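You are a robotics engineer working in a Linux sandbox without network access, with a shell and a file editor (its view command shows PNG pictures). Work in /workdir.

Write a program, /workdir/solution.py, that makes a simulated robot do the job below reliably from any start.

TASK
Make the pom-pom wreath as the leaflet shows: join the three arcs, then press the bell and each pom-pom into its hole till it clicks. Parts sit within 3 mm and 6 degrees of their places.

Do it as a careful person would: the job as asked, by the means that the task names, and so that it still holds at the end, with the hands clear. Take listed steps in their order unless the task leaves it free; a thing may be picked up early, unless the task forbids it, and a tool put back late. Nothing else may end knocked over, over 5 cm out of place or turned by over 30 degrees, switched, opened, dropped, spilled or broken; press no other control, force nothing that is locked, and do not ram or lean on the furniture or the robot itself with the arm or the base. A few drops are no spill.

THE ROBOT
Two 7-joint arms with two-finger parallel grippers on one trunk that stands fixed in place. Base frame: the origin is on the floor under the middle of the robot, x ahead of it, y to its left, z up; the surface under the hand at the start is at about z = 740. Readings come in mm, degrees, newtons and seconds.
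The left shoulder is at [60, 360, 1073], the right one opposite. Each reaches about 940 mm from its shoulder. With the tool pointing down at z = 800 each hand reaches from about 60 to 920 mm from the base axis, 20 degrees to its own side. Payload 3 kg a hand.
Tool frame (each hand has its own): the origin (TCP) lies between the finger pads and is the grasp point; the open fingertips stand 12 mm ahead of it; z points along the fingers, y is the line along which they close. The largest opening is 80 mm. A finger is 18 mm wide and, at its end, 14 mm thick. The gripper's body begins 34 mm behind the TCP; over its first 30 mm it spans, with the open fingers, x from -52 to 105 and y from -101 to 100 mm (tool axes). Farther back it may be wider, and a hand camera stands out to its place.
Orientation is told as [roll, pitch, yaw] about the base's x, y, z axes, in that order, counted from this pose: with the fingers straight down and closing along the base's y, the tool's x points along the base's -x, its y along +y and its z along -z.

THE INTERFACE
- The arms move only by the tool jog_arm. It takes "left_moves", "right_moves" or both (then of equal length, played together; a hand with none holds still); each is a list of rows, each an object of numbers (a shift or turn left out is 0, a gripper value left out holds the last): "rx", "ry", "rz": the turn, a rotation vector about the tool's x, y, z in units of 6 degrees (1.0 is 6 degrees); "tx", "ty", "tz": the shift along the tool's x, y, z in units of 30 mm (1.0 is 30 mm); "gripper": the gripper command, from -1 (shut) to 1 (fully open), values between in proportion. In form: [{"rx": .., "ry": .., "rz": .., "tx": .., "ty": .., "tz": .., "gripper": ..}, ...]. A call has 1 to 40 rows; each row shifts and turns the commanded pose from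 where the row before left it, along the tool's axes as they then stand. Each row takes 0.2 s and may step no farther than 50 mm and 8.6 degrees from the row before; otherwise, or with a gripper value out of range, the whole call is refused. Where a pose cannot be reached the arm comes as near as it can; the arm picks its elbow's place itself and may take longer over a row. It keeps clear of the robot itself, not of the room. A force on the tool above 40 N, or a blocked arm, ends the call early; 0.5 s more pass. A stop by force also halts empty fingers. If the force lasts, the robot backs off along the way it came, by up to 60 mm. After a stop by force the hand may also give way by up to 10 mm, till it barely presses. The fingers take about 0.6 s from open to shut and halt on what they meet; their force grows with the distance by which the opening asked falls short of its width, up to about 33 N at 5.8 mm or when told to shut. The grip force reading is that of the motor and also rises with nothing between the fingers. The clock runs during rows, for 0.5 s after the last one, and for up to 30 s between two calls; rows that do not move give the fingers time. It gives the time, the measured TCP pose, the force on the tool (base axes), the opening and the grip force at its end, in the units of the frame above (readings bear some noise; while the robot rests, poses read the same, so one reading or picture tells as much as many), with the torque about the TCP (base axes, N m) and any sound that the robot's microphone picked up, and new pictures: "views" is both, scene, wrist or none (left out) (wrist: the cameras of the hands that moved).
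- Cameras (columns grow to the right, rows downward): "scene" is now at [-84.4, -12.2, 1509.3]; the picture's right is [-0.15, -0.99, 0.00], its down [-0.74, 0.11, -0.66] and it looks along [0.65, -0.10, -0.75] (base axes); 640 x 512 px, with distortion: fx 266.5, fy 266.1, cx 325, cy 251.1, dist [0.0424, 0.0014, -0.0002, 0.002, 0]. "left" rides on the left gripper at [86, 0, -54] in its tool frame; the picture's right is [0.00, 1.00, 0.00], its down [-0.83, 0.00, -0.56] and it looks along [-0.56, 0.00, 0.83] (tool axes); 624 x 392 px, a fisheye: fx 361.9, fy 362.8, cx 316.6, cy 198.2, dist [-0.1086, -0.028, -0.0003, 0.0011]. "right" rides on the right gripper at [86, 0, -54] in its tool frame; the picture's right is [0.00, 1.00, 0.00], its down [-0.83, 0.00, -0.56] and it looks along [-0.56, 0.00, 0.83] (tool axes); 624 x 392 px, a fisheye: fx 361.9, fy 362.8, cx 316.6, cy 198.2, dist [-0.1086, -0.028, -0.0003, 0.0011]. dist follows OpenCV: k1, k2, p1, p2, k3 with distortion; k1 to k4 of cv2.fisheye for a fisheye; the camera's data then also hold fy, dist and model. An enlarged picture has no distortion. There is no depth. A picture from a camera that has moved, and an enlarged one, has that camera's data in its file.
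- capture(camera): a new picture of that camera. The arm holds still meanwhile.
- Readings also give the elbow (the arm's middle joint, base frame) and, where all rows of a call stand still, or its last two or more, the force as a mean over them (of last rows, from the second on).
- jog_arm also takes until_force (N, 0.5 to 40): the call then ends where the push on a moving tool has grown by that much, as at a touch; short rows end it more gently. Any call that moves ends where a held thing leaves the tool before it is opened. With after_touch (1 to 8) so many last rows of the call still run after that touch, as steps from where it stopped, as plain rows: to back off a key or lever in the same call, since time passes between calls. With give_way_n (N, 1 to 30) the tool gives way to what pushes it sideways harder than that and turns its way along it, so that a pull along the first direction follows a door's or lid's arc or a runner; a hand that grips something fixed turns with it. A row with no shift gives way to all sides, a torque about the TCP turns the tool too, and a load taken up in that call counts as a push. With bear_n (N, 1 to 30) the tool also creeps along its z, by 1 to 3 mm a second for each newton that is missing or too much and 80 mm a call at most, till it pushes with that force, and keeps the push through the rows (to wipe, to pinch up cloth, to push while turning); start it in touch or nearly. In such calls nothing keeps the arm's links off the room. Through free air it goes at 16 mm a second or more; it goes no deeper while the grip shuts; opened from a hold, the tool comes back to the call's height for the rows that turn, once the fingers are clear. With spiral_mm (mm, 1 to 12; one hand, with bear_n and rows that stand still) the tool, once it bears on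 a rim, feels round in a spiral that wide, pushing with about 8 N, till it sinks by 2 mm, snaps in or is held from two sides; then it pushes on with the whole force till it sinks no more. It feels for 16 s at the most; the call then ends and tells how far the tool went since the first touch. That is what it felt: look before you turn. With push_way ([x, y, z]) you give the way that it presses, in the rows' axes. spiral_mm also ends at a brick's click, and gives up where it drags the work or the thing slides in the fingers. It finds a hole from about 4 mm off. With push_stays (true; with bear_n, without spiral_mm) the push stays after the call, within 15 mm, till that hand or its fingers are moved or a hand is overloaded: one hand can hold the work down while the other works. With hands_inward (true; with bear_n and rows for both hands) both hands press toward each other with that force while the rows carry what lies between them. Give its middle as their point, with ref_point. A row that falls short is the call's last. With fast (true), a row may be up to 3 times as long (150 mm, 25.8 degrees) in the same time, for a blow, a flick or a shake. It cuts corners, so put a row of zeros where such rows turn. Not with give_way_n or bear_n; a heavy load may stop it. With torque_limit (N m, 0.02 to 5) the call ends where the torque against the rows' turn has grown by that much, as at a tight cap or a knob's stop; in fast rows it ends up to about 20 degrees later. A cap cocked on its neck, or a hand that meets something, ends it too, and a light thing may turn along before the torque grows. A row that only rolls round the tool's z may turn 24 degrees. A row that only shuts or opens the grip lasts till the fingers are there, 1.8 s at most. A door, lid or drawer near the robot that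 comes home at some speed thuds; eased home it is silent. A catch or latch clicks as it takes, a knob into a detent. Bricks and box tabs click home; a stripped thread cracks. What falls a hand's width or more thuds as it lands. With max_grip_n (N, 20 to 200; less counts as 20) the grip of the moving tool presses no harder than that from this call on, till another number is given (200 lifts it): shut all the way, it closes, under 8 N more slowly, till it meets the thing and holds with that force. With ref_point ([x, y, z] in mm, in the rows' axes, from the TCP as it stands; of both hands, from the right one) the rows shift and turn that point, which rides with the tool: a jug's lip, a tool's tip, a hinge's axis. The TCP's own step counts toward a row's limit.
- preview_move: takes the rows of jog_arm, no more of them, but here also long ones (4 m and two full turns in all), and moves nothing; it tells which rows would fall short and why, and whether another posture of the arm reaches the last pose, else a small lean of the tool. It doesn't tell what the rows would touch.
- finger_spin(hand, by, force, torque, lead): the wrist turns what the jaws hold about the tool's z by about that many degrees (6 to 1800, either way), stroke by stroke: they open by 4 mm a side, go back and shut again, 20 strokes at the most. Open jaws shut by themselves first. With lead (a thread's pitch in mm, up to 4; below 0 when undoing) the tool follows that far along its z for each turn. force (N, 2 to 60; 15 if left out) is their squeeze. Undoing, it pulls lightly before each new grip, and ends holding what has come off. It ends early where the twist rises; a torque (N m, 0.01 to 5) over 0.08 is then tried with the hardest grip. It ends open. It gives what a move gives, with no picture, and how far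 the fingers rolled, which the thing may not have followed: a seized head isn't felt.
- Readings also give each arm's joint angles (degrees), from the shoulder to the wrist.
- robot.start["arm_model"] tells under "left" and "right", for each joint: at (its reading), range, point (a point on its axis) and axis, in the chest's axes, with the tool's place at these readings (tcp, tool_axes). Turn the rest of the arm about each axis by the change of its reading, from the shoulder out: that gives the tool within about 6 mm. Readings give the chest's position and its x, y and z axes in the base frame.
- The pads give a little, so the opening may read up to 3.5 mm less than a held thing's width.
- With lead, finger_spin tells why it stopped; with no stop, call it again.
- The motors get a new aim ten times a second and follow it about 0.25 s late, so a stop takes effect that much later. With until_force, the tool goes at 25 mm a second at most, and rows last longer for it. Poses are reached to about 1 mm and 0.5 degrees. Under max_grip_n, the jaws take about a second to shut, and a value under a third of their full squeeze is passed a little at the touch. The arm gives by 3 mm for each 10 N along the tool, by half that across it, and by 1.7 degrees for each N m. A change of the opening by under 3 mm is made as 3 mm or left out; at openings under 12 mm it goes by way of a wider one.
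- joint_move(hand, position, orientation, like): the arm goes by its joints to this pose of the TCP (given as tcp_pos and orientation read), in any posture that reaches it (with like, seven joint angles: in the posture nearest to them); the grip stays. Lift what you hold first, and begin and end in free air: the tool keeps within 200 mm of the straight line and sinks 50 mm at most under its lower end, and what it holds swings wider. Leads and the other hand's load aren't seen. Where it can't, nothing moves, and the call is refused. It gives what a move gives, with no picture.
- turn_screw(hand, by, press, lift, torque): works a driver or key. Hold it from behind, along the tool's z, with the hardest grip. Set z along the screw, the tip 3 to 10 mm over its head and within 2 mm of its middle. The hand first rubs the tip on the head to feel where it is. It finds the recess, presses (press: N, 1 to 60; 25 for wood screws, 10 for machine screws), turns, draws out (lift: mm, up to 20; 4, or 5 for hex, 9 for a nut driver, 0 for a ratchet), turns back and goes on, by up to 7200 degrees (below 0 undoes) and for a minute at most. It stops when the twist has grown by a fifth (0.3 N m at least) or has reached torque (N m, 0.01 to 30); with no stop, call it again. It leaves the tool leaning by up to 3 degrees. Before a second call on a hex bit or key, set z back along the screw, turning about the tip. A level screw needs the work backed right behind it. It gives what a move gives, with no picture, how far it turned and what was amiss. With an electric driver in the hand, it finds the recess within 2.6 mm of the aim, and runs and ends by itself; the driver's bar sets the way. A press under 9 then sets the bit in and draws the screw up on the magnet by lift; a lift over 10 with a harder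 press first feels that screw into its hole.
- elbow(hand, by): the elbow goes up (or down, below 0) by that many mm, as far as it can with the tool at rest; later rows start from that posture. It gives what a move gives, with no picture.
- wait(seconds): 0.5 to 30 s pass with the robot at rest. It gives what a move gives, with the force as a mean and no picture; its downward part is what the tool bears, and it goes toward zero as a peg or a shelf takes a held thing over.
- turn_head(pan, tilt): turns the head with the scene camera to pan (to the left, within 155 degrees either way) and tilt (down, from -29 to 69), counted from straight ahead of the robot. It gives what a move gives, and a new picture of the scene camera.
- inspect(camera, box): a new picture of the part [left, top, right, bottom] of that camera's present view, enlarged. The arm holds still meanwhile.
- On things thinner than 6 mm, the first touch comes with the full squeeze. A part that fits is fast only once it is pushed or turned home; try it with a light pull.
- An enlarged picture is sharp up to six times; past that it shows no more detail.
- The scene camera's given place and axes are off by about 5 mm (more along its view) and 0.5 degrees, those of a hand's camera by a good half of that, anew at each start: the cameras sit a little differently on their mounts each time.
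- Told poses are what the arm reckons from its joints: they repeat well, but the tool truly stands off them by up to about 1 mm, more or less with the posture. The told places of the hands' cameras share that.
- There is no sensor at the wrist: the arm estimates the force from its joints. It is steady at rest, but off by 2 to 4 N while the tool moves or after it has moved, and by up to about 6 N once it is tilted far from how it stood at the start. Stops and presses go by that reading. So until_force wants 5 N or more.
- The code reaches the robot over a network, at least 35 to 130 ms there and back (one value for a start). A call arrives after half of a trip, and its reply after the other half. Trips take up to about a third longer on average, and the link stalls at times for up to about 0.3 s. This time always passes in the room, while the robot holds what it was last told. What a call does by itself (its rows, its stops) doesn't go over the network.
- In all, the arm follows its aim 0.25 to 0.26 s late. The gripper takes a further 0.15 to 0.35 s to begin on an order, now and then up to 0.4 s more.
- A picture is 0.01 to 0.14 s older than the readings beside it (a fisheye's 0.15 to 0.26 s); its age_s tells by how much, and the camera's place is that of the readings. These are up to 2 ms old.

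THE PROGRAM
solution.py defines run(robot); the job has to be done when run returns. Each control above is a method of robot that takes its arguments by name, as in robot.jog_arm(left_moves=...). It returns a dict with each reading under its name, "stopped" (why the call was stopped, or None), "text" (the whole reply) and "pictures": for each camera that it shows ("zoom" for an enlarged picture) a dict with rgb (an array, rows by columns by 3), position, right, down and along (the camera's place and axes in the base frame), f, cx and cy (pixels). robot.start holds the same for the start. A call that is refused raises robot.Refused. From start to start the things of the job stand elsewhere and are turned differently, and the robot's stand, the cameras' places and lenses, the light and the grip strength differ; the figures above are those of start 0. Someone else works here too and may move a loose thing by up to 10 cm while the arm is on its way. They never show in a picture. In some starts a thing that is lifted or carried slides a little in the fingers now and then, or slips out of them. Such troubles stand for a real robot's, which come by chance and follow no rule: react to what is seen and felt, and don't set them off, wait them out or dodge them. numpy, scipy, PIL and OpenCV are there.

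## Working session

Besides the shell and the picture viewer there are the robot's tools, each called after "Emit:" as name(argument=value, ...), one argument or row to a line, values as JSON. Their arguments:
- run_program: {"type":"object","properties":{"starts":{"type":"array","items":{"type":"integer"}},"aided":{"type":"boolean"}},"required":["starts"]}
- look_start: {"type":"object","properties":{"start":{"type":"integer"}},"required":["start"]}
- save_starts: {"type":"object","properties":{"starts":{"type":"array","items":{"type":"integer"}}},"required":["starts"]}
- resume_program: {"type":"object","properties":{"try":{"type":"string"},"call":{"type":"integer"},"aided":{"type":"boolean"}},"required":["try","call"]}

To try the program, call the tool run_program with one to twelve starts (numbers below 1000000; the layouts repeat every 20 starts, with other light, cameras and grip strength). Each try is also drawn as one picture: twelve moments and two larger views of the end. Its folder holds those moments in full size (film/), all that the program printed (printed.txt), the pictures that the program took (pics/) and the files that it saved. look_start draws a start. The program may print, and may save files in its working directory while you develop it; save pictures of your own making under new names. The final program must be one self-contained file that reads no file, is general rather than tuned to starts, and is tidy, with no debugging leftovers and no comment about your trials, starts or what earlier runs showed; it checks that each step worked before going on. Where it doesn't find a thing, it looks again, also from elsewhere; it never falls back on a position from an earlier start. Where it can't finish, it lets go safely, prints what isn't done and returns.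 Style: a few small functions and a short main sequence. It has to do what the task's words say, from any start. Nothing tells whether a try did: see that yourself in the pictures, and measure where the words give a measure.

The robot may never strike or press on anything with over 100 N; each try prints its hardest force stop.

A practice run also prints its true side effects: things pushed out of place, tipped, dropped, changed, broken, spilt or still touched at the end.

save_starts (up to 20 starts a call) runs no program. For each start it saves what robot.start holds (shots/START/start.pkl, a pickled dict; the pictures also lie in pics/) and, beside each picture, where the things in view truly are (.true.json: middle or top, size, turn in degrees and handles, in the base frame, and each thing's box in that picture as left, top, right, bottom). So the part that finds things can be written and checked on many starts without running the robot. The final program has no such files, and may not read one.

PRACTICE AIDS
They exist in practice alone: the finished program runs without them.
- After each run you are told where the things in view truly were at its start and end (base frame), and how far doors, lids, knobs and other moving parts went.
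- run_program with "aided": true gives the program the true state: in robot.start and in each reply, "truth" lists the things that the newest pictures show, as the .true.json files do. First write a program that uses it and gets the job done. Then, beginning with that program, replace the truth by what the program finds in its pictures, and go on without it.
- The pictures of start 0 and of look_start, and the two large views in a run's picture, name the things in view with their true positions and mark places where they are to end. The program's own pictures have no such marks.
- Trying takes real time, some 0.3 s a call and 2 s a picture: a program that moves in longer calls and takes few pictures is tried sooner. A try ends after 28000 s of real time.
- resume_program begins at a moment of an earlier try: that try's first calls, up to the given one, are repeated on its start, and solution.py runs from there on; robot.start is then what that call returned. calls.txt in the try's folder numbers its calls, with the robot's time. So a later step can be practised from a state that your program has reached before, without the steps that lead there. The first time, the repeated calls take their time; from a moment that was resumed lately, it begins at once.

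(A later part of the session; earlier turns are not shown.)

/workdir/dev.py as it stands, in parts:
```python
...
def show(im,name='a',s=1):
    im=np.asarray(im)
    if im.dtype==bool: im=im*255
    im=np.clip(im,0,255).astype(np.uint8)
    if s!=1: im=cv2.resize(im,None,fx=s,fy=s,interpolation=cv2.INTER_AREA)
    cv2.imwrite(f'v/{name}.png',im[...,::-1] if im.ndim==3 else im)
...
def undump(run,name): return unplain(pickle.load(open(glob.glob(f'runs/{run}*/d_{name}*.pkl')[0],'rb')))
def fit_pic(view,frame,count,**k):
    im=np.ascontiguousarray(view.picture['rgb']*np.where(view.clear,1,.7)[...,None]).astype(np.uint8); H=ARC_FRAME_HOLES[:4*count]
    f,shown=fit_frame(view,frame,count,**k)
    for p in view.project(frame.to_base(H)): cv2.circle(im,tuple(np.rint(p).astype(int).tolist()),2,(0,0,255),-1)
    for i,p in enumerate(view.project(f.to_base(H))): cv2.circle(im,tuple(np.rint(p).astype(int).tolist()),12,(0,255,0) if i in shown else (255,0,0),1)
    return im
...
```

Emit:
run_program(
  starts=[40,41,48],
  aided=true,
)

```text
start 40: the program ran to its end; ended at 480 s after 166 calls; force stops 0; side effects: none; picture: runs/027_start40/film.png
truly, at the start (base frame, mm): hanger arc middle [728.0, -17.0, 746.0], turned -73.0 degrees; wreath arc middle [468.0, -3.0, 746.0], turned 3.0 degrees; wreath arc middle [648.0, -185.0, 746.0], turned -179.0 degrees; big white pom-pom middle [539.0, 131.0, 760.0], turned -111.0 degrees; wreath bell middle [669.0, -192.0, 770.0], turned 21.0 degrees; big white pom-pom middle [743.0, 109.0, 760.0], turned 103.0 degrees; big green pom-pom middle [809.0, -313.0, 760.0], turned -179.0 degrees; big white pom-pom middle [767.0, -227.0, 760.0], turned -42.0 degrees; big red pom-pom middle [815.0, 50.0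, 757.0], turned -101.0 degrees; big white pom-pom middle [887.0, 324.0, 757.0], turned 143.0 degrees; big green pom-pom middle [665.0, -14.0, 760.0], turned -37.0 degrees; big white pom-pom middle [566.0, -433.0, 760.0], turned -121.0 degrees; big red pom-pom middle [682.0, -241.0, 757.0], turned 106.0 degrees; big white pom-pom middle [798.0, -401.0, 760.0], turned -160.0 degrees; big green pom-pom middle [634.0, -80.0, 760.0], turned -160.0 degrees; pom-pom block middle [715.0, 256.0, 751.0], turned -79.0 degrees
truly, at the end (base frame, mm): hanger arc middle [415.0, -116.0, 746.0], turned -179.0 degrees; wreath arc middle [474.0, -2.0, 746.0], turned -59.0 degrees; wreath arc middle [425.0, -332.0, 746.0], turned -129.0 degrees; big white pom-pom middle [539.0, 131.0, 760.0], turned -111.0 degrees; wreath bell middle [510.0, -243.0, 758.0], turned -88.0 degrees; big white pom-pom middle [743.0, 109.0, 760.0], turned 103.0 degrees; big green pom-pom middle [809.0, -313.0, 760.0], turned -179.0 degrees; big white pom-pom middle [767.0, -227.0, 760.0], turned -42.0 degrees; big red pom-pom middle [815.0, 50.0, 757.0], turned -101.0 degrees; big white pom-pom middle [887.0, 324.0, 757.0], turned 143.0 degrees; big green pom-pom middle [665.0, -14.0, 760.0], turned -37.0 degrees; big white pom-pom middle [566.0, -433.0, 760.0], turned -121.0 degrees; big red pom-pom middle [723.0, -246.0, 765.0], turned -16.0 degrees; big white pom-pom middle [798.0, -401.0, 760.0], turned -160.0 degrees; big green pom-pom middle [634.0, -80.0, 760.0], turned -160.0 degrees; turned post middle [633.0, -527.0, 825.0], turned -90.0 degrees
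Setback: an arc is not where it was seen.
Setback: the arm was stopped: stopped in row 5 (right hand): the held thing left the tool; the commanded pose is now the measured one.
Setback: the arm was stopped: stopped in row 5 (right hand): the held thing left the tool; the commanded pose is now the measured one.
Setback: the arc caught on the joint.
Setback: the ring is not where it was.
SystemError: too many setbacks: no loose arc is in sight
time 479.7 misses 0

start 41: the program ran to its end; ended at 1353 s after 689 calls; force stops 1, the hardest at 40 N; side effects: none; picture: runs/027_start41/film.png
truly, at the start (base frame, mm): hanger arc middle [676.0, -109.0, 746.0], turned -75.0 degrees; wreath arc middle [531.0, 29.0, 746.0], turned 21.0 degrees; wreath arc middle [600.0, -282.0, 746.0], turned 175.0 degrees; big white pom-pom middle [620.0, 111.0, 760.0], turned 162.0 degrees; wreath bell middle [627.0, -533.0, 758.0], turned 123.0 degrees; big white pom-pom middle [425.0, -45.0, 760.0], turned 72.0 degrees; big green pom-pom middle [538.0, -556.0, 760.0], turned -151.0 degrees; big white pom-pom middle [436.0, -292.0, 760.0], turned -159.0 degrees; big red pom-pom middle [749.0, -45.0, 757.0], turned 64.0 degrees; big white pom-pom middle [626.0, -34.0, 772.0], turned 103.0 degrees; big green pom-pom middle [350.0, 96.0, 757.0], turned 76.0 degrees; big white pom-pom middle [752.0, -479.0, 760.0], turned -17.0 degrees; big red pom-pom middle [720.0, -402.0, 760.0], turned 13.0 degrees; big white pom-pom middle [649.0, -296.0, 772.0], turned 21.0 degrees; big green pom-pom middle [556.0, -145.0, 760.0], turned -118.0 degrees; pom-pom block middle [595.0, -420.0, 751.0], turned -90.0 degrees
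truly, at the end (base frame, mm): hanger arc middle [414.0, -161.0, 746.0], turned -179.0 degrees; wreath arc middle [473.0, -47.0, 746.0], turned -60.0 degrees; wreath arc middle [352.0, -48.0, 746.0], turned 60.0 degrees; big white pom-pom middle [351.0, -147.0, 768.0], turned 115.0 degrees; wreath bell middle [391.0, -168.0, 766.0], turned 7.0 degrees; big white pom-pom middle [436.0, -168.0, 768.0], turned 15.0 degrees; big green pom-pom middle [327.0, -106.0, 768.0], turned -71.0 degrees; big white pom-pom middle [498.0, -105.0, 768.0], turned -103.0 degrees; big red pom-pom middle [350.0, -21.0, 768.0], turned 86.0 degrees; big white pom-pom middle [389.0, 3.0, 768.0], turned -149.0 degrees; big green pom-pom middle [435.0, 3.0, 768.0], turned -180.0 degrees; big white pom-pom middle [327.0, -60.0, 768.0], turned -122.0 degrees; big red pom-pom middle [498.0, -59.0, 768.0], turned -75.0 degrees; big white pom-pom middle [475.0, -20.0, 768.0], turned -59.0 degrees; big green pom-pom middle [475.0, -144.0, 768.0], turned -131.0 degrees; tall fir tree middle [490.0, 520.0, 798.0], turned -90.0 degrees
Setback: the bell is not where it was seen.
Setback: the fingers shut to 13 mm, not to 6.
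Setback: the fingers shut to 13 mm, not to 6.
Setback: the fingers shut to 13 mm, not to 6.
Setback: the peg does not find the hole.
The wreath is made.
time 1352.7 misses 9

start 48: the program ran to its end; ended at 1028 s after 542 calls; force stops 0; side effects: none; picture: runs/027_start48/film.png
truly, at the start (base frame, mm): hanger arc middle [677.0, 132.0, 746.0], turned -74.0 degrees; wreath arc middle [404.0, 168.0, 746.0], turned -145.0 degrees; wreath arc middle [574.0, -37.0, 746.0], turned 5.0 degrees; big white pom-pom middle [613.0, 277.0, 760.0], turned -179.0 degrees; wreath bell middle [473.0, -256.0, 758.0], turned -162.0 degrees; big white pom-pom middle [464.0, 406.0, 760.0], turned -126.0 degrees; big green pom-pom middle [658.0, -265.0, 760.0], turned 165.0 degrees; big white pom-pom middle [458.0, -39.0, 760.0], turned 179.0 degrees; big red pom-pom middle [756.0, 443.0, 760.0], turned -94.0 degrees; big white pom-pom middle [526.0, 210.0, 763.0], turned -26.0 degrees; big green pom-pom middle [711.0, 80.0, 772.0], turned -123.0 degrees; big white pom-pom middle [725.0, -271.0, 760.0], turned 34.0 degrees; big red pom-pom middle [612.0, -77.0, 757.0], turned 124.0 degrees; big white pom-pom middle [539.0, -34.0, 772.0], turned 83.0 degrees; big green pom-pom middle [534.0, 514.0, 760.0], turned 139.0 degrees; pom-pom block middle [580.0, -163.0, 751.0], turned -89.0 degrees
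truly, at the end (base frame, mm): hanger arc middle [419.0, 5.0, 746.0], turned 178.0 degrees; wreath arc middle [483.0, 116.0, 746.0], turned -62.0 degrees; wreath arc middle [363.0, 120.0, 746.0], turned 58.0 degrees; big white pom-pom middle [485.0, 144.0, 769.0], turned 141.0 degrees; wreath bell middle [396.0, -1.0, 765.0], turned -89.0 degrees; big white pom-pom middle [338.0, 110.0, 768.0], turned 85.0 degrees; big green pom-pom middle [482.0, 19.0, 768.0], turned -138.0 degrees; big white pom-pom middle [506.0, 57.0, 768.0], turned 87.0 degrees; big red pom-pom middle [362.0, 148.0, 768.0], turned 42.0 degrees; big white pom-pom middle [402.0, 169.0, 768.0], turned 30.0 degrees; big green pom-pom middle [447.0, 167.0, 768.0], turned 151.0 degrees; big white pom-pom middle [442.0, -3.0, 768.0], turned -175.0 degrees; big red pom-pom middle [508.0, 103.0, 768.0], turned 151.0 degrees; big white pom-pom middle [358.0, 24.0, 768.0], turned 119.0 degrees; big green pom-pom middle [336.0, 63.0, 768.0], turned 102.0 degrees; turned post middle [583.0, -377.0, 825.0], turned -90.0 degrees
Setback: it is not clear which arc has the loop.
The wreath is made.
time 1028.4 misses 2
```

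```bash
cd /workdir; cut -c1-190 runs/027_start40/log.txt | grep -v "truth\|unwind"
```

```text
   0.0 c0 stand_clear
  25.7 c13 survey [([653.0, -39.0], 16, 1, True), ([473.0, -72.0], 94, 1, False), ([648.0, -116.0], 270, 1, False)] b663,-193? r686,-244 r808,47? g659,-9 g640,-77 g814,-311 w542,136 w806,-39
  25.7 c13 lay_hanger
  25.7 c13 site [410. -40. 752.] 270
  25.7 c13 carry_arc
  56.1 c15   fit look_at_arc 1 [0 1 2 3] moved [ 0.2  2.2 -0.9] [0.  0.1 0.6]
  62.6 c19   grasped right [738.3 -12.8 753.9] [  0.    0.2 106.6] err [ 0.9 -0.1 -0.1] w 44.4 cost -1
  68.8 c21    jog carry_arc right [ 410.6 -127.   754. ]  F [-1.7, -0.6, 3.9] w 44.4 ['touch']
  73.4 c25   fit look_at_arc 1 [1] moved [-1.1  0.2 -0. ] [0. 0. 0.]
  73.4 c25 SETBACK an arc is not where it was seen ['lay_hanger', 'carry_arc', 'look_at_arc']
  73.4 c25 stand_clear
 109.1 c41 survey [([472.0, -72.0], 92, 1, False), ([410.0, -40.0], 270, 1, True), ([648.0, -116.0], 270, 1, False)] b663,-194? r686,-244 r808,48? g659,-9 g640,-77 g814,-312 w803,-397 w541,1
 109.1 c41 lay_hanger
 109.1 c41 site [410. -40. 752.] 270.0
 109.1 c41 join_arc
 135.2 c44   fit look_at_ring 1 [0 1 2 3] moved [-0.5  0.9 -1.1] [ 0.  -0.  -0.6]
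 138.7 c46   fit look_at_arc 1 [0 1 2 3] moved [-2.5  0.2 -0.8] [-0.  -0.1  1. ]
 145.2 c50    jog grasp right [466.5  15.3 787.3]  F [-1.0, -1.4, -0.7] w 34.3 ['stopped in row 5 (right hand): the held thing left the tool; the commanded pose is now the measured one']
 145.2 c50 SETBACK the arm was stopped: stopped in row 5 (right hand): the held thing left the tool; the commanded pose is now the measured one ['join_arc', 'join_arc', 'grasp']
 145.2 c50 stand_clear
 181.3 c66 survey [([410.0, -40.0], 270, 1, True), ([473.0, -72.0], 94, 1, False), ([648.0, -116.0], 270, 1, False)] b663,-194? r686,-244 r808,47? g660,-9 g640,-77 g814,-312 w542,137 w805,-3
 181.3 c66 lay_hanger
 181.3 c66 site [410. -40. 752.] 270.0
 181.3 c66 join_arc
 206.5 c68   fit look_at_ring 1 [0 1 2 3] moved [-0.3  1.1 -1.3] [ 0.   0.  -0.6]
 215.5 c71   fit look_at_arc 1 [0 1 2 3] moved [-0.7  1.  -1. ] [-0.  -0.  -0.9]
 222.2 c75   grasped right [466.2  16.6 754. ] [   0.1    0.1 -177.1] err [-0.  -0.4  0. ] w 44.2 cost -10
 226.1 c77   fit join_arc 1 [1 2 3] moved [ 0.6  1.5 -0.8] [-0.  -0.  -0.5]
 227.3 c78    jog lower_arc right [-0.3  0.6 15.4] [-0.2  0.3 -0.3] F [-1.5, 0.3, 1.3] w 44.2 
 229.7 c79    jog lower_arc right [0.3 1.  0.7] [-0.   0.1 -0.4] F [-1.6, -1.0, 5.0] w 44.2 
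 234.7 c83   fit look_at_ring 2 [0 1 2 3 5 6 7] moved [ 0.1 -0.2  0.5] [-0.1 -0.4 -0.2]
 234.7 c83 join_arc
 234.7 c83  aside bell [ 663.2 -194.1  770.7] el -29 False
 238.1 c85   observe bell True [ 663.5 -194.3  770.2] moved [ 0.3 -0.2 -0.4] peg -171 el -30 turned 3 False -2
 244.4 c89   grasped right [ 663.9 -194.2  777.7] [-0.3 -0.2 80.2] err [0.4 0.1 0.5] w 36.5 cost -9
 250.7 c93  aside red [ 686.5 -244.5  760.3] el -28 True
 256.9 c95   observe red True [ 687.  -244.2  759.4] moved [ 0.4  0.3 -0.9] peg 140 el -29 turned 2 True 149
 264.0 c99    jog grasp right [ 687.3 -244.1  802.1]  F [-0.5, -1.0, -0.6] w 5.7 ['stopped in row 5 (right hand): the held thing left the tool; the commanded pose is now the measured one']
 264.0 c99 SETBACK the arm was stopped: stopped in row 5 (right hand): the held thing left the tool; the commanded pose is now the measured one ['join_arc', 'join_arc', 'lay_ball_aside', 'gr
 264.0 c99 stand_clear
 299.2 c114 survey [([646.0, -114.0], 272, 1, False), ([410.0, -39.0], 268, 2, True)] b503,-223 r726,-246 r808,47? g660,-9 g640,-77 g814,-311 w543,137 w556,-428? w744,100 w881,323? w806,-398
 299.2 c114 join_arc
 334.1 c116   fit look_at_ring 2 [0 1 2 3 4 5 6 7] moved [ 0.7  1.4 -0.7] [-0.6 -0.   1.3]
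 341.8 c118   fit look_at_arc 1 [0 1 2 3] moved [ 0.7 -0.6 -1.1] [ 0.   0.2 -1.4]
 348.6 c122   grasped right [ 638.5 -202.7  753.9] [ 0.   0.  -6.6] err [ 0.3 -0.6 -0.1] w 43.3 cost -8
 357.1 c124   fit join_arc 1 [2 3] moved [-1.2 -2.  -8.4] [ 0.1 -0.1 -2. ]
 357.9 c125    jog lower_arc right [-0.3  0.6 14.9] [-0.1  0.   0. ] F [-1.9, 0.3, 1.3] w 42.9 
 359.3 c126    jog lower_arc right [ 0.2  0.7 11.3] [-0.4 -0.2  0.4] F [-2.2, -0.2, 0.8] w 42.9 ['touch']
 362.6 c127    jog lower_arc right [-0.1 -0.7 10. ] [ 0.4  0.  -0. ] F [-0.8, 0.0, 0.0] w 42.9 
 364.0 c128    jog lower_arc right [-0.4  0.1  7.3] [ 0.3  0.  -0. ] F [-1.3, -0.5, -1.2] w 42.9 ['touch']
 367.4 c129    jog lower_arc right [ 0.6 -0.   5.4] [ 0.3 -0.  -0. ] F [-1.5, -1.0, -0.7] w 42.9 
 368.7 c130    jog lower_arc right [ 0.6 -0.   2.8] [ 0.1 -0.2  0. ] F [-1.7, -0.1, -0.5] w 42.9 ['touch']
 368.7 c130 SETBACK the arc caught on the joint ['join_arc', 'join_arc', 'lower_arc']
 368.7 c130 stand_clear
 378.3 c133    jog stand_clear right [ 431.4 -350.4  761. ]  F [-1.6, -1.0, 0.0] w 42.9 ['touch']
 411.7 c149 survey [([371.0, -287.0], 322, 1, False), ([414.0, -36.0], 270, 2, True)] b503,-242 r725,-247 r808,47? g659,-9 g640,-77 g813,-312 w542,136 w802,-398 w760,-225 w881,324? w743,100 
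 411.7 c149 join_arc
 445.4 c151   fit look_at_ring 2 [0 1 2 3 7] moved [ 0.8  0.  -0.8] [ 0.  -0.1  0.7]
 445.4 c151 SETBACK the ring is not where it was ['join_arc', 'join_arc']
 445.4 c151 stand_clear
 479.7 c166 survey [([414.0, -36.0], 270, 2, True)] b503,-241 r725,-247 r808,47? g659,-9 g640,-77 g814,-312 w558,-429 w542,137 w882,324? w758,-224 w745,100 w806,-398 w643,669? w430,-154?
 479.7 c166 join_arc
 479.7 c166 SETBACK no loose arc is in sight ['join_arc', 'join_arc']
 479.7 c166 SystemError: too many setbacks: no loose arc is in sight
```

View /workdir/runs/027_start40/film.png

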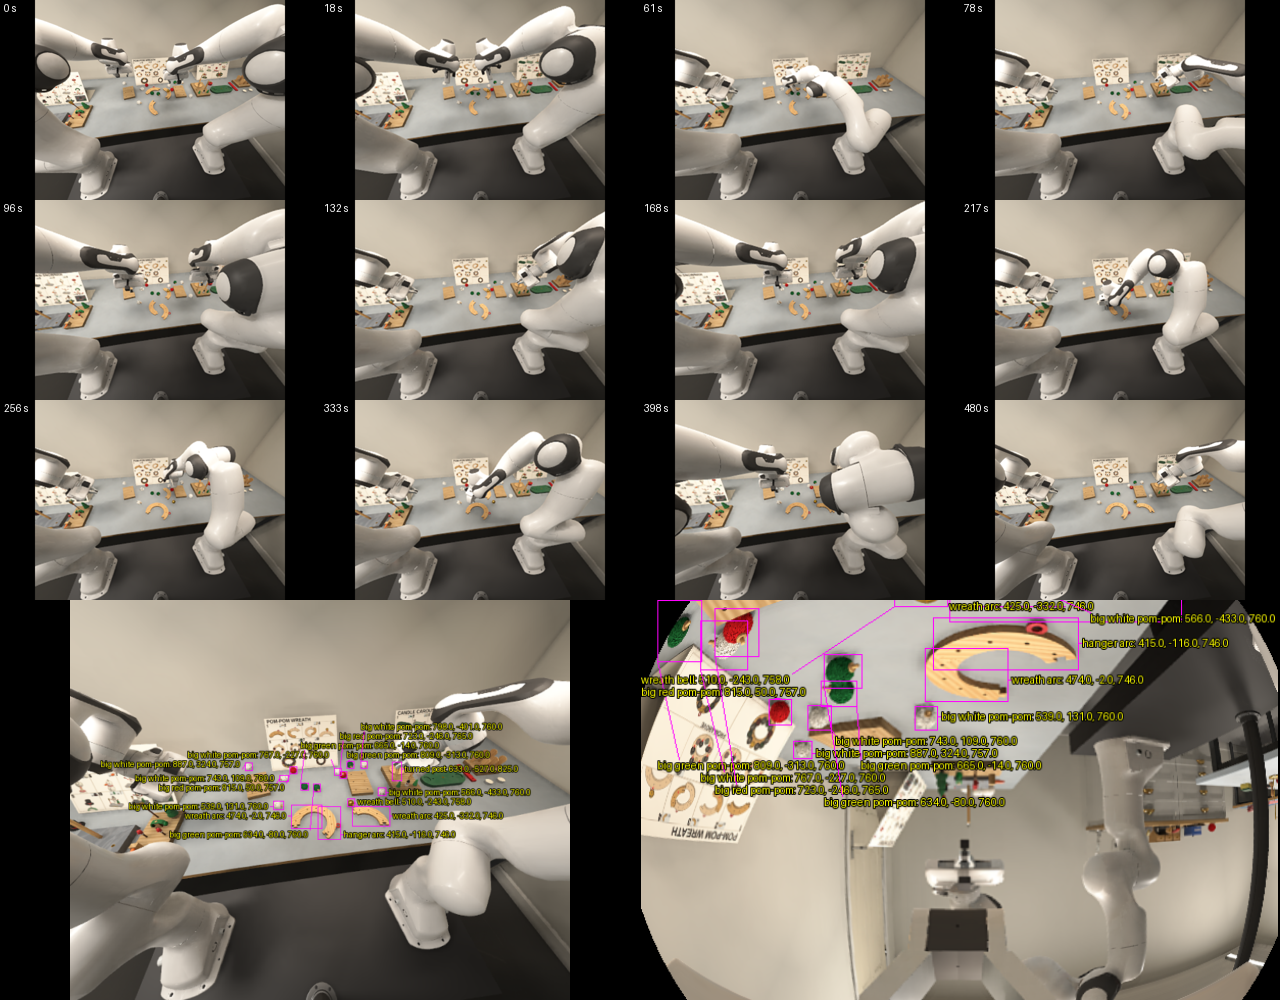

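```bash
cd /workdir && ls runs/027_start40/d_fit* | xargs -n1 basename | tr '\n' ' '; cat > t18.py <<'EOF'
from dev import *
ims=[]
for n in sys.argv[2:]:
    v,f,c=undump(sys.argv[1],'fit_*_c'+n)
    ims.append(fit_pic(v,f,c))
ims+=[ims[0]*0]*(len(ims)%2)
show(np.vstack([np.hstack(ims[i:i+2]) for i in range(0,len(ims),2)]))
EOF
python3 t18.py 027_start40 25 124 151 116
```

```text
d_fit_0056_c15.pkl d_fit_0073_c25.pkl d_fit_0135_c44.pkl d_fit_0138_c46.pkl d_fit_0206_c68.pkl d_fit_0215_c71.pkl d_fit_0226_c77.pkl d_fit_0234_c83.pkl d_fit_0334_c116.pkl d_fit_0341_c118.pkl d_fit_0357_c124.pkl d_fit_0445_c151.pkl 
```

View /workdir/v/a.png

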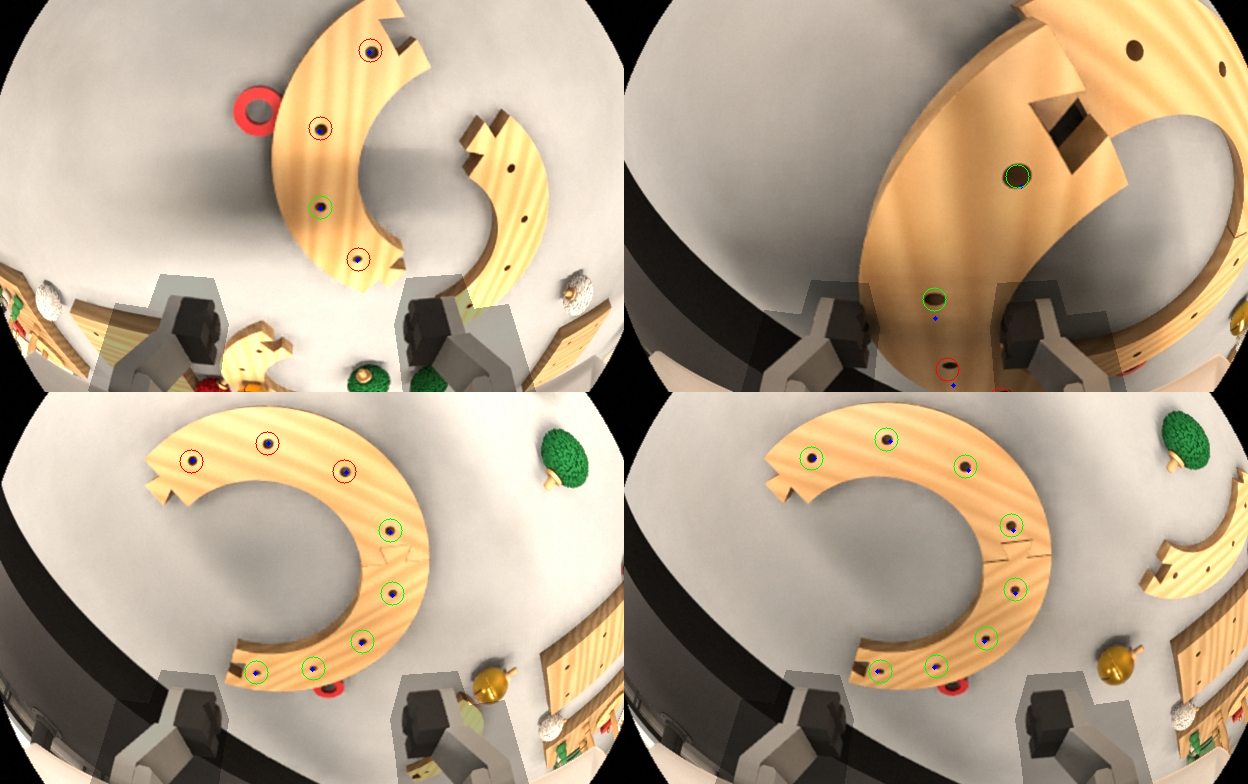

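```bash
cd /workdir && grep -n "SETBACK" runs/027_start41/log.txt | cut -c1-150; grep -B7 "not where it was seen" runs/027_start41/log.txt | cut -c1-170;  grep -B4 "shut to 13" runs/027_start41/log.txt | cut -c1-170; grep -B45 "does not find" runs/027_start41/log.txt | cut -c1-150 | grep -v "press False"
```

```text
40: 209.7 c91 SETBACK the bell is not where it was seen ['fit_ball']
139: 685.5 c335 SETBACK the fingers shut to 13 mm, not to 6 ['fit_ball', 'grasp']
166: 840.9 c409 SETBACK the fingers shut to 13 mm, not to 6 ['fit_ball', 'grasp']
173: 900.4 c431 SETBACK the fingers shut to 13 mm, not to 6 ['fit_ball', 'grasp']
271:1219.6 c622 SETBACK the peg does not find the hole ['fit_ball']
 184.0 c81   grasped right [ 577.  -296.3  753.7] [ -0.1   0.1 -19.3] err [-0.2  0.1 -0.3] w 44.2 cost -4
 192.3 c83   fit join_arc 1 [2 3] moved [ 0.6 -0.3  0.7] [-0.   0.  -0.6]
 193.6 c84    jog lower_arc right [-0.2 -0.5 15.2] [-0.1 -0.1 -0.1] F [1.2, 0.0, -0.8] w 44.2 
 196.2 c85    jog lower_arc right [ 0.6 -0.1  0.6] [-0.1 -0.1 -0.1] F [0.3, -0.5, 0.5] w 44.2 ['touch']
 200.8 c89   fit look_at_ring 3 [ 0  1  2  3  4  5  6  7  8  9 10 11] moved [ 0.1 -0.4  0.1] [-0.2 -0.2 -0.1]
 200.8 c89 fit_ball bell 0
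 209.7 c91   observe bell False [ 632.1 -539.7  757.2] moved [0. 0. 0.] peg 124 el -1 turned 0 True 276
 209.7 c91 SETBACK the bell is not where it was seen ['fit_ball']
 673.4 c326   press True yaw 15
 676.4 c329 fit_ball white 3
 680.0 c331   observe white True [ 601.1 -220.   763.4] moved [ 0.9 -0.4  2.7] peg 144 el -13 turned 7 True 698
 680.0 c331      truth [593.0, -214.0, 760.0] el 0 err [ 3.3 -2.6  2.1]
 685.5 c335 SETBACK the fingers shut to 13 mm, not to 6 ['fit_ball', 'grasp']
--
 821.6 c398   press True yaw -45
 825.2 c401 fit_ball white 7
 835.3 c405   observe white True [ 600.8 -220.3  762.7] moved [1.1 0.2 2.2] peg 145 el -9 turned 7 True 680
 835.3 c405      truth [593.0, -215.0, 759.0] el 0 err [ 2.9 -1.9  2.8]
 840.9 c409 SETBACK the fingers shut to 13 mm, not to 6 ['fit_ball', 'grasp']
--
 872.9 c424 fit_ball white 7
 889.5 c425   unwind right [-117.5, 61.8, 98.8] [-27.3, -7.6, 3.1] 
 895.0 c427   observe white True [ 601.1 -220.7  762.5] moved [ 1.  -0.2  3.5] peg 147 el -12 turned 12 True 739
 895.0 c427      truth [593.0, -216.0, 759.0] el 0 err [ 3.2 -1.4  2.3]
 900.4 c431 SETBACK the fingers shut to 13 mm, not to 6 ['fit_ball', 'grasp']
1129.1 c555    jog press right [2.6 1.3 4. ] [ 0.2 -0.5  0. ] F [0.9, 3.2, 19.1] w 38.9 
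1129.7 c556    jog press right [2.4 1.1 4.2] [ 0.2 -0.5  0.1] F [0.3, -1.9, 5.5] w 38.9 ['stopped in row 1 (right hand): the force on the tool passed 
1134.9 c560    jog press right [2.1 0.9 3. ] [-0.1 -0.6  0.1] F [3.0, 1.0, 8.3] w 38.2 
1136.2 c561    jog press right [1.4 1.4 1.7] [-0.  -0.7  0.2] F [-1.6, 3.4, 20.8] w 38.2 
1137.4 c562    jog press right [ 1.5  1.7 -0.5] [ 0.1 -0.6  0.3] F [-3.4, 3.1, 23.7] w 38.2 
1138.5 c563    jog press right [ 1.7  2.2 -3.2] [ 0.1 -0.6  0.3] F [-3.4, 3.2, 23.8] w 38.2 
1139.7 c564    jog press right [ 1.8  2.2 -3.9] [ 0.1 -0.6  0.3] F [-3.8, 4.0, 28.5] w 38.2 
1145.6 c568   tip right [ 7.2 -1.5 34.1] off [ 0.3 -1.5  0.3]
1147.9 c570   fit find_hole 3 [3] moved [-0.6 -0.6 -0. ] [0. 0. 0.]
1152.0 c572    jog press right [-0.2 -0.8  3. ] [-0.   0.   0.2] F [1.8, 0.1, 1.3] w 38.2 
1153.3 c573    jog press right [ 0.2 -0.4 -3.5] [-0.   0.   0.2] F [-0.1, -1.0, 0.1] w 38.2 
1154.7 c574    jog press right [ 0.5 -0.4 -4.1] [-0.  -0.1  0.2] F [-1.9, -2.4, 14.5] w 38.2 
1156.0 c575    jog press right [ 1.  -0.2 -4.3] [ 0.2 -0.1 -0.2] F [-4.5, -1.1, 30.3] w 38.2 
1160.5 c579   tip right [ 7.  -1.5 34. ] off [-0.2  0.  -0.1]
1162.9 c581   fit find_hole 3 [3] moved [ 0.  -0.7 -0. ] [0. 0. 0.]
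1167.1 c583    jog press right [ 0.1 -0.2  2.1] [0.1 0.  0.2] F [1.1, 1.1, -0.2] w 38.2 
1168.5 c584    jog press right [ 0.2 -0.1 -3.5] [0.1 0.  0.2] F [1.0, -0.7, 2.5] w 38.2 
1169.8 c585    jog press right [ 0.5 -0.  -3.8] [ 0.2 -0.1  0.3] F [-2.5, -1.9, 18.7] w 38.2 
1171.0 c586    jog press right [ 0.9 -0.1 -4. ] [ 0.2 -0.2  0.2] F [-2.6, -3.6, 27.7] w 38.2 
1171.9 c587    jog press right [ 1.3 -0.  -4. ] [ 0.3 -0.1  0.2] F [-3.2, -3.4, 30.2] w 38.2 
1176.3 c591   tip right [ 6.9 -1.1 33.8] off [-0.2  0.4 -0.1]
1178.7 c593   fit find_hole 3 [3] moved [-0.1  0.4  0. ] [0. 0. 0.]
1182.7 c595    jog press right [-0.7  0.1  1.7] [-0.3  0.2  0.2] F [0.1, -0.7, -0.2] w 38.2 
1184.0 c596    jog press right [-0.1 -0.3 -4.1] [-0.3  0.2  0.2] F [3.0, -0.5, 1.6] w 38.2 
1185.4 c597    jog press right [ 0.2  0.  -4.4] [-0.2  0.1  0.2] F [1.4, -2.7, 17.9] w 38.2 
1186.5 c598    jog press right [ 0.7  0.3 -4.5] [-0.2  0.1  0.3] F [-1.4, -3.5, 30.6] w 38.2 
1191.0 c602   tip right [ 6.7 -1.2 33.7] off [-0.2 -0.1 -0.1]
1193.3 c604   fit find_hole 3 [3] moved [-1.4  1.7  0. ] [0. 0. 0.]
1197.5 c606    jog press right [ 0.  -0.6  1.5] [-0.1 -0.1 -0.1] F [0.9, 0.0, 0.5] w 38.2 
1198.9 c607    jog press right [ 0.  -0.2 -3.7] [-0.1 -0.1 -0. ] F [1.3, -0.2, 4.3] w 38.2 
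1200.2 c608    jog press right [ 0.4  0.1 -4. ] [ 0.1 -0.1  0.1] F [-3.5, -1.7, 23.8] w 38.2 
1201.4 c609    jog press right [ 0.6  0.3 -3.8] [ 0.1 -0.1  0.1] F [-5.1, -2.3, 30.5] w 38.2 
1207.3 c613   tip right [ 6.6 -1.  33.6] off [-0.1  0.2 -0.1]
1209.6 c615   fit find_hole 3 [3] moved [ 0.3 -0.  -0. ] [0. 0. 0.]
1213.9 c617    jog press right [ 0.2 -0.5  2.2] [0.1 0.1 0.2] F [1.9, 0.9, -1.5] w 38.2 
1215.2 c618    jog press right [ 0.1 -0.7 -3.4] [0.1 0.1 0.2] F [2.8, 0.8, 1.6] w 38.2 
1216.6 c619    jog press right [ 0.5 -0.5 -3.6] [0.1 0.1 0.3] F [-1.2, 0.0, 18.4] w 38.2 
1217.7 c620    jog press right [ 1.   0.  -3.6] [ 0.1 -0.1  0.3] F [-2.4, -1.6, 30.4] w 38.2 
1219.6 c622 SETBACK the peg does not find the hole ['fit_ball']
```

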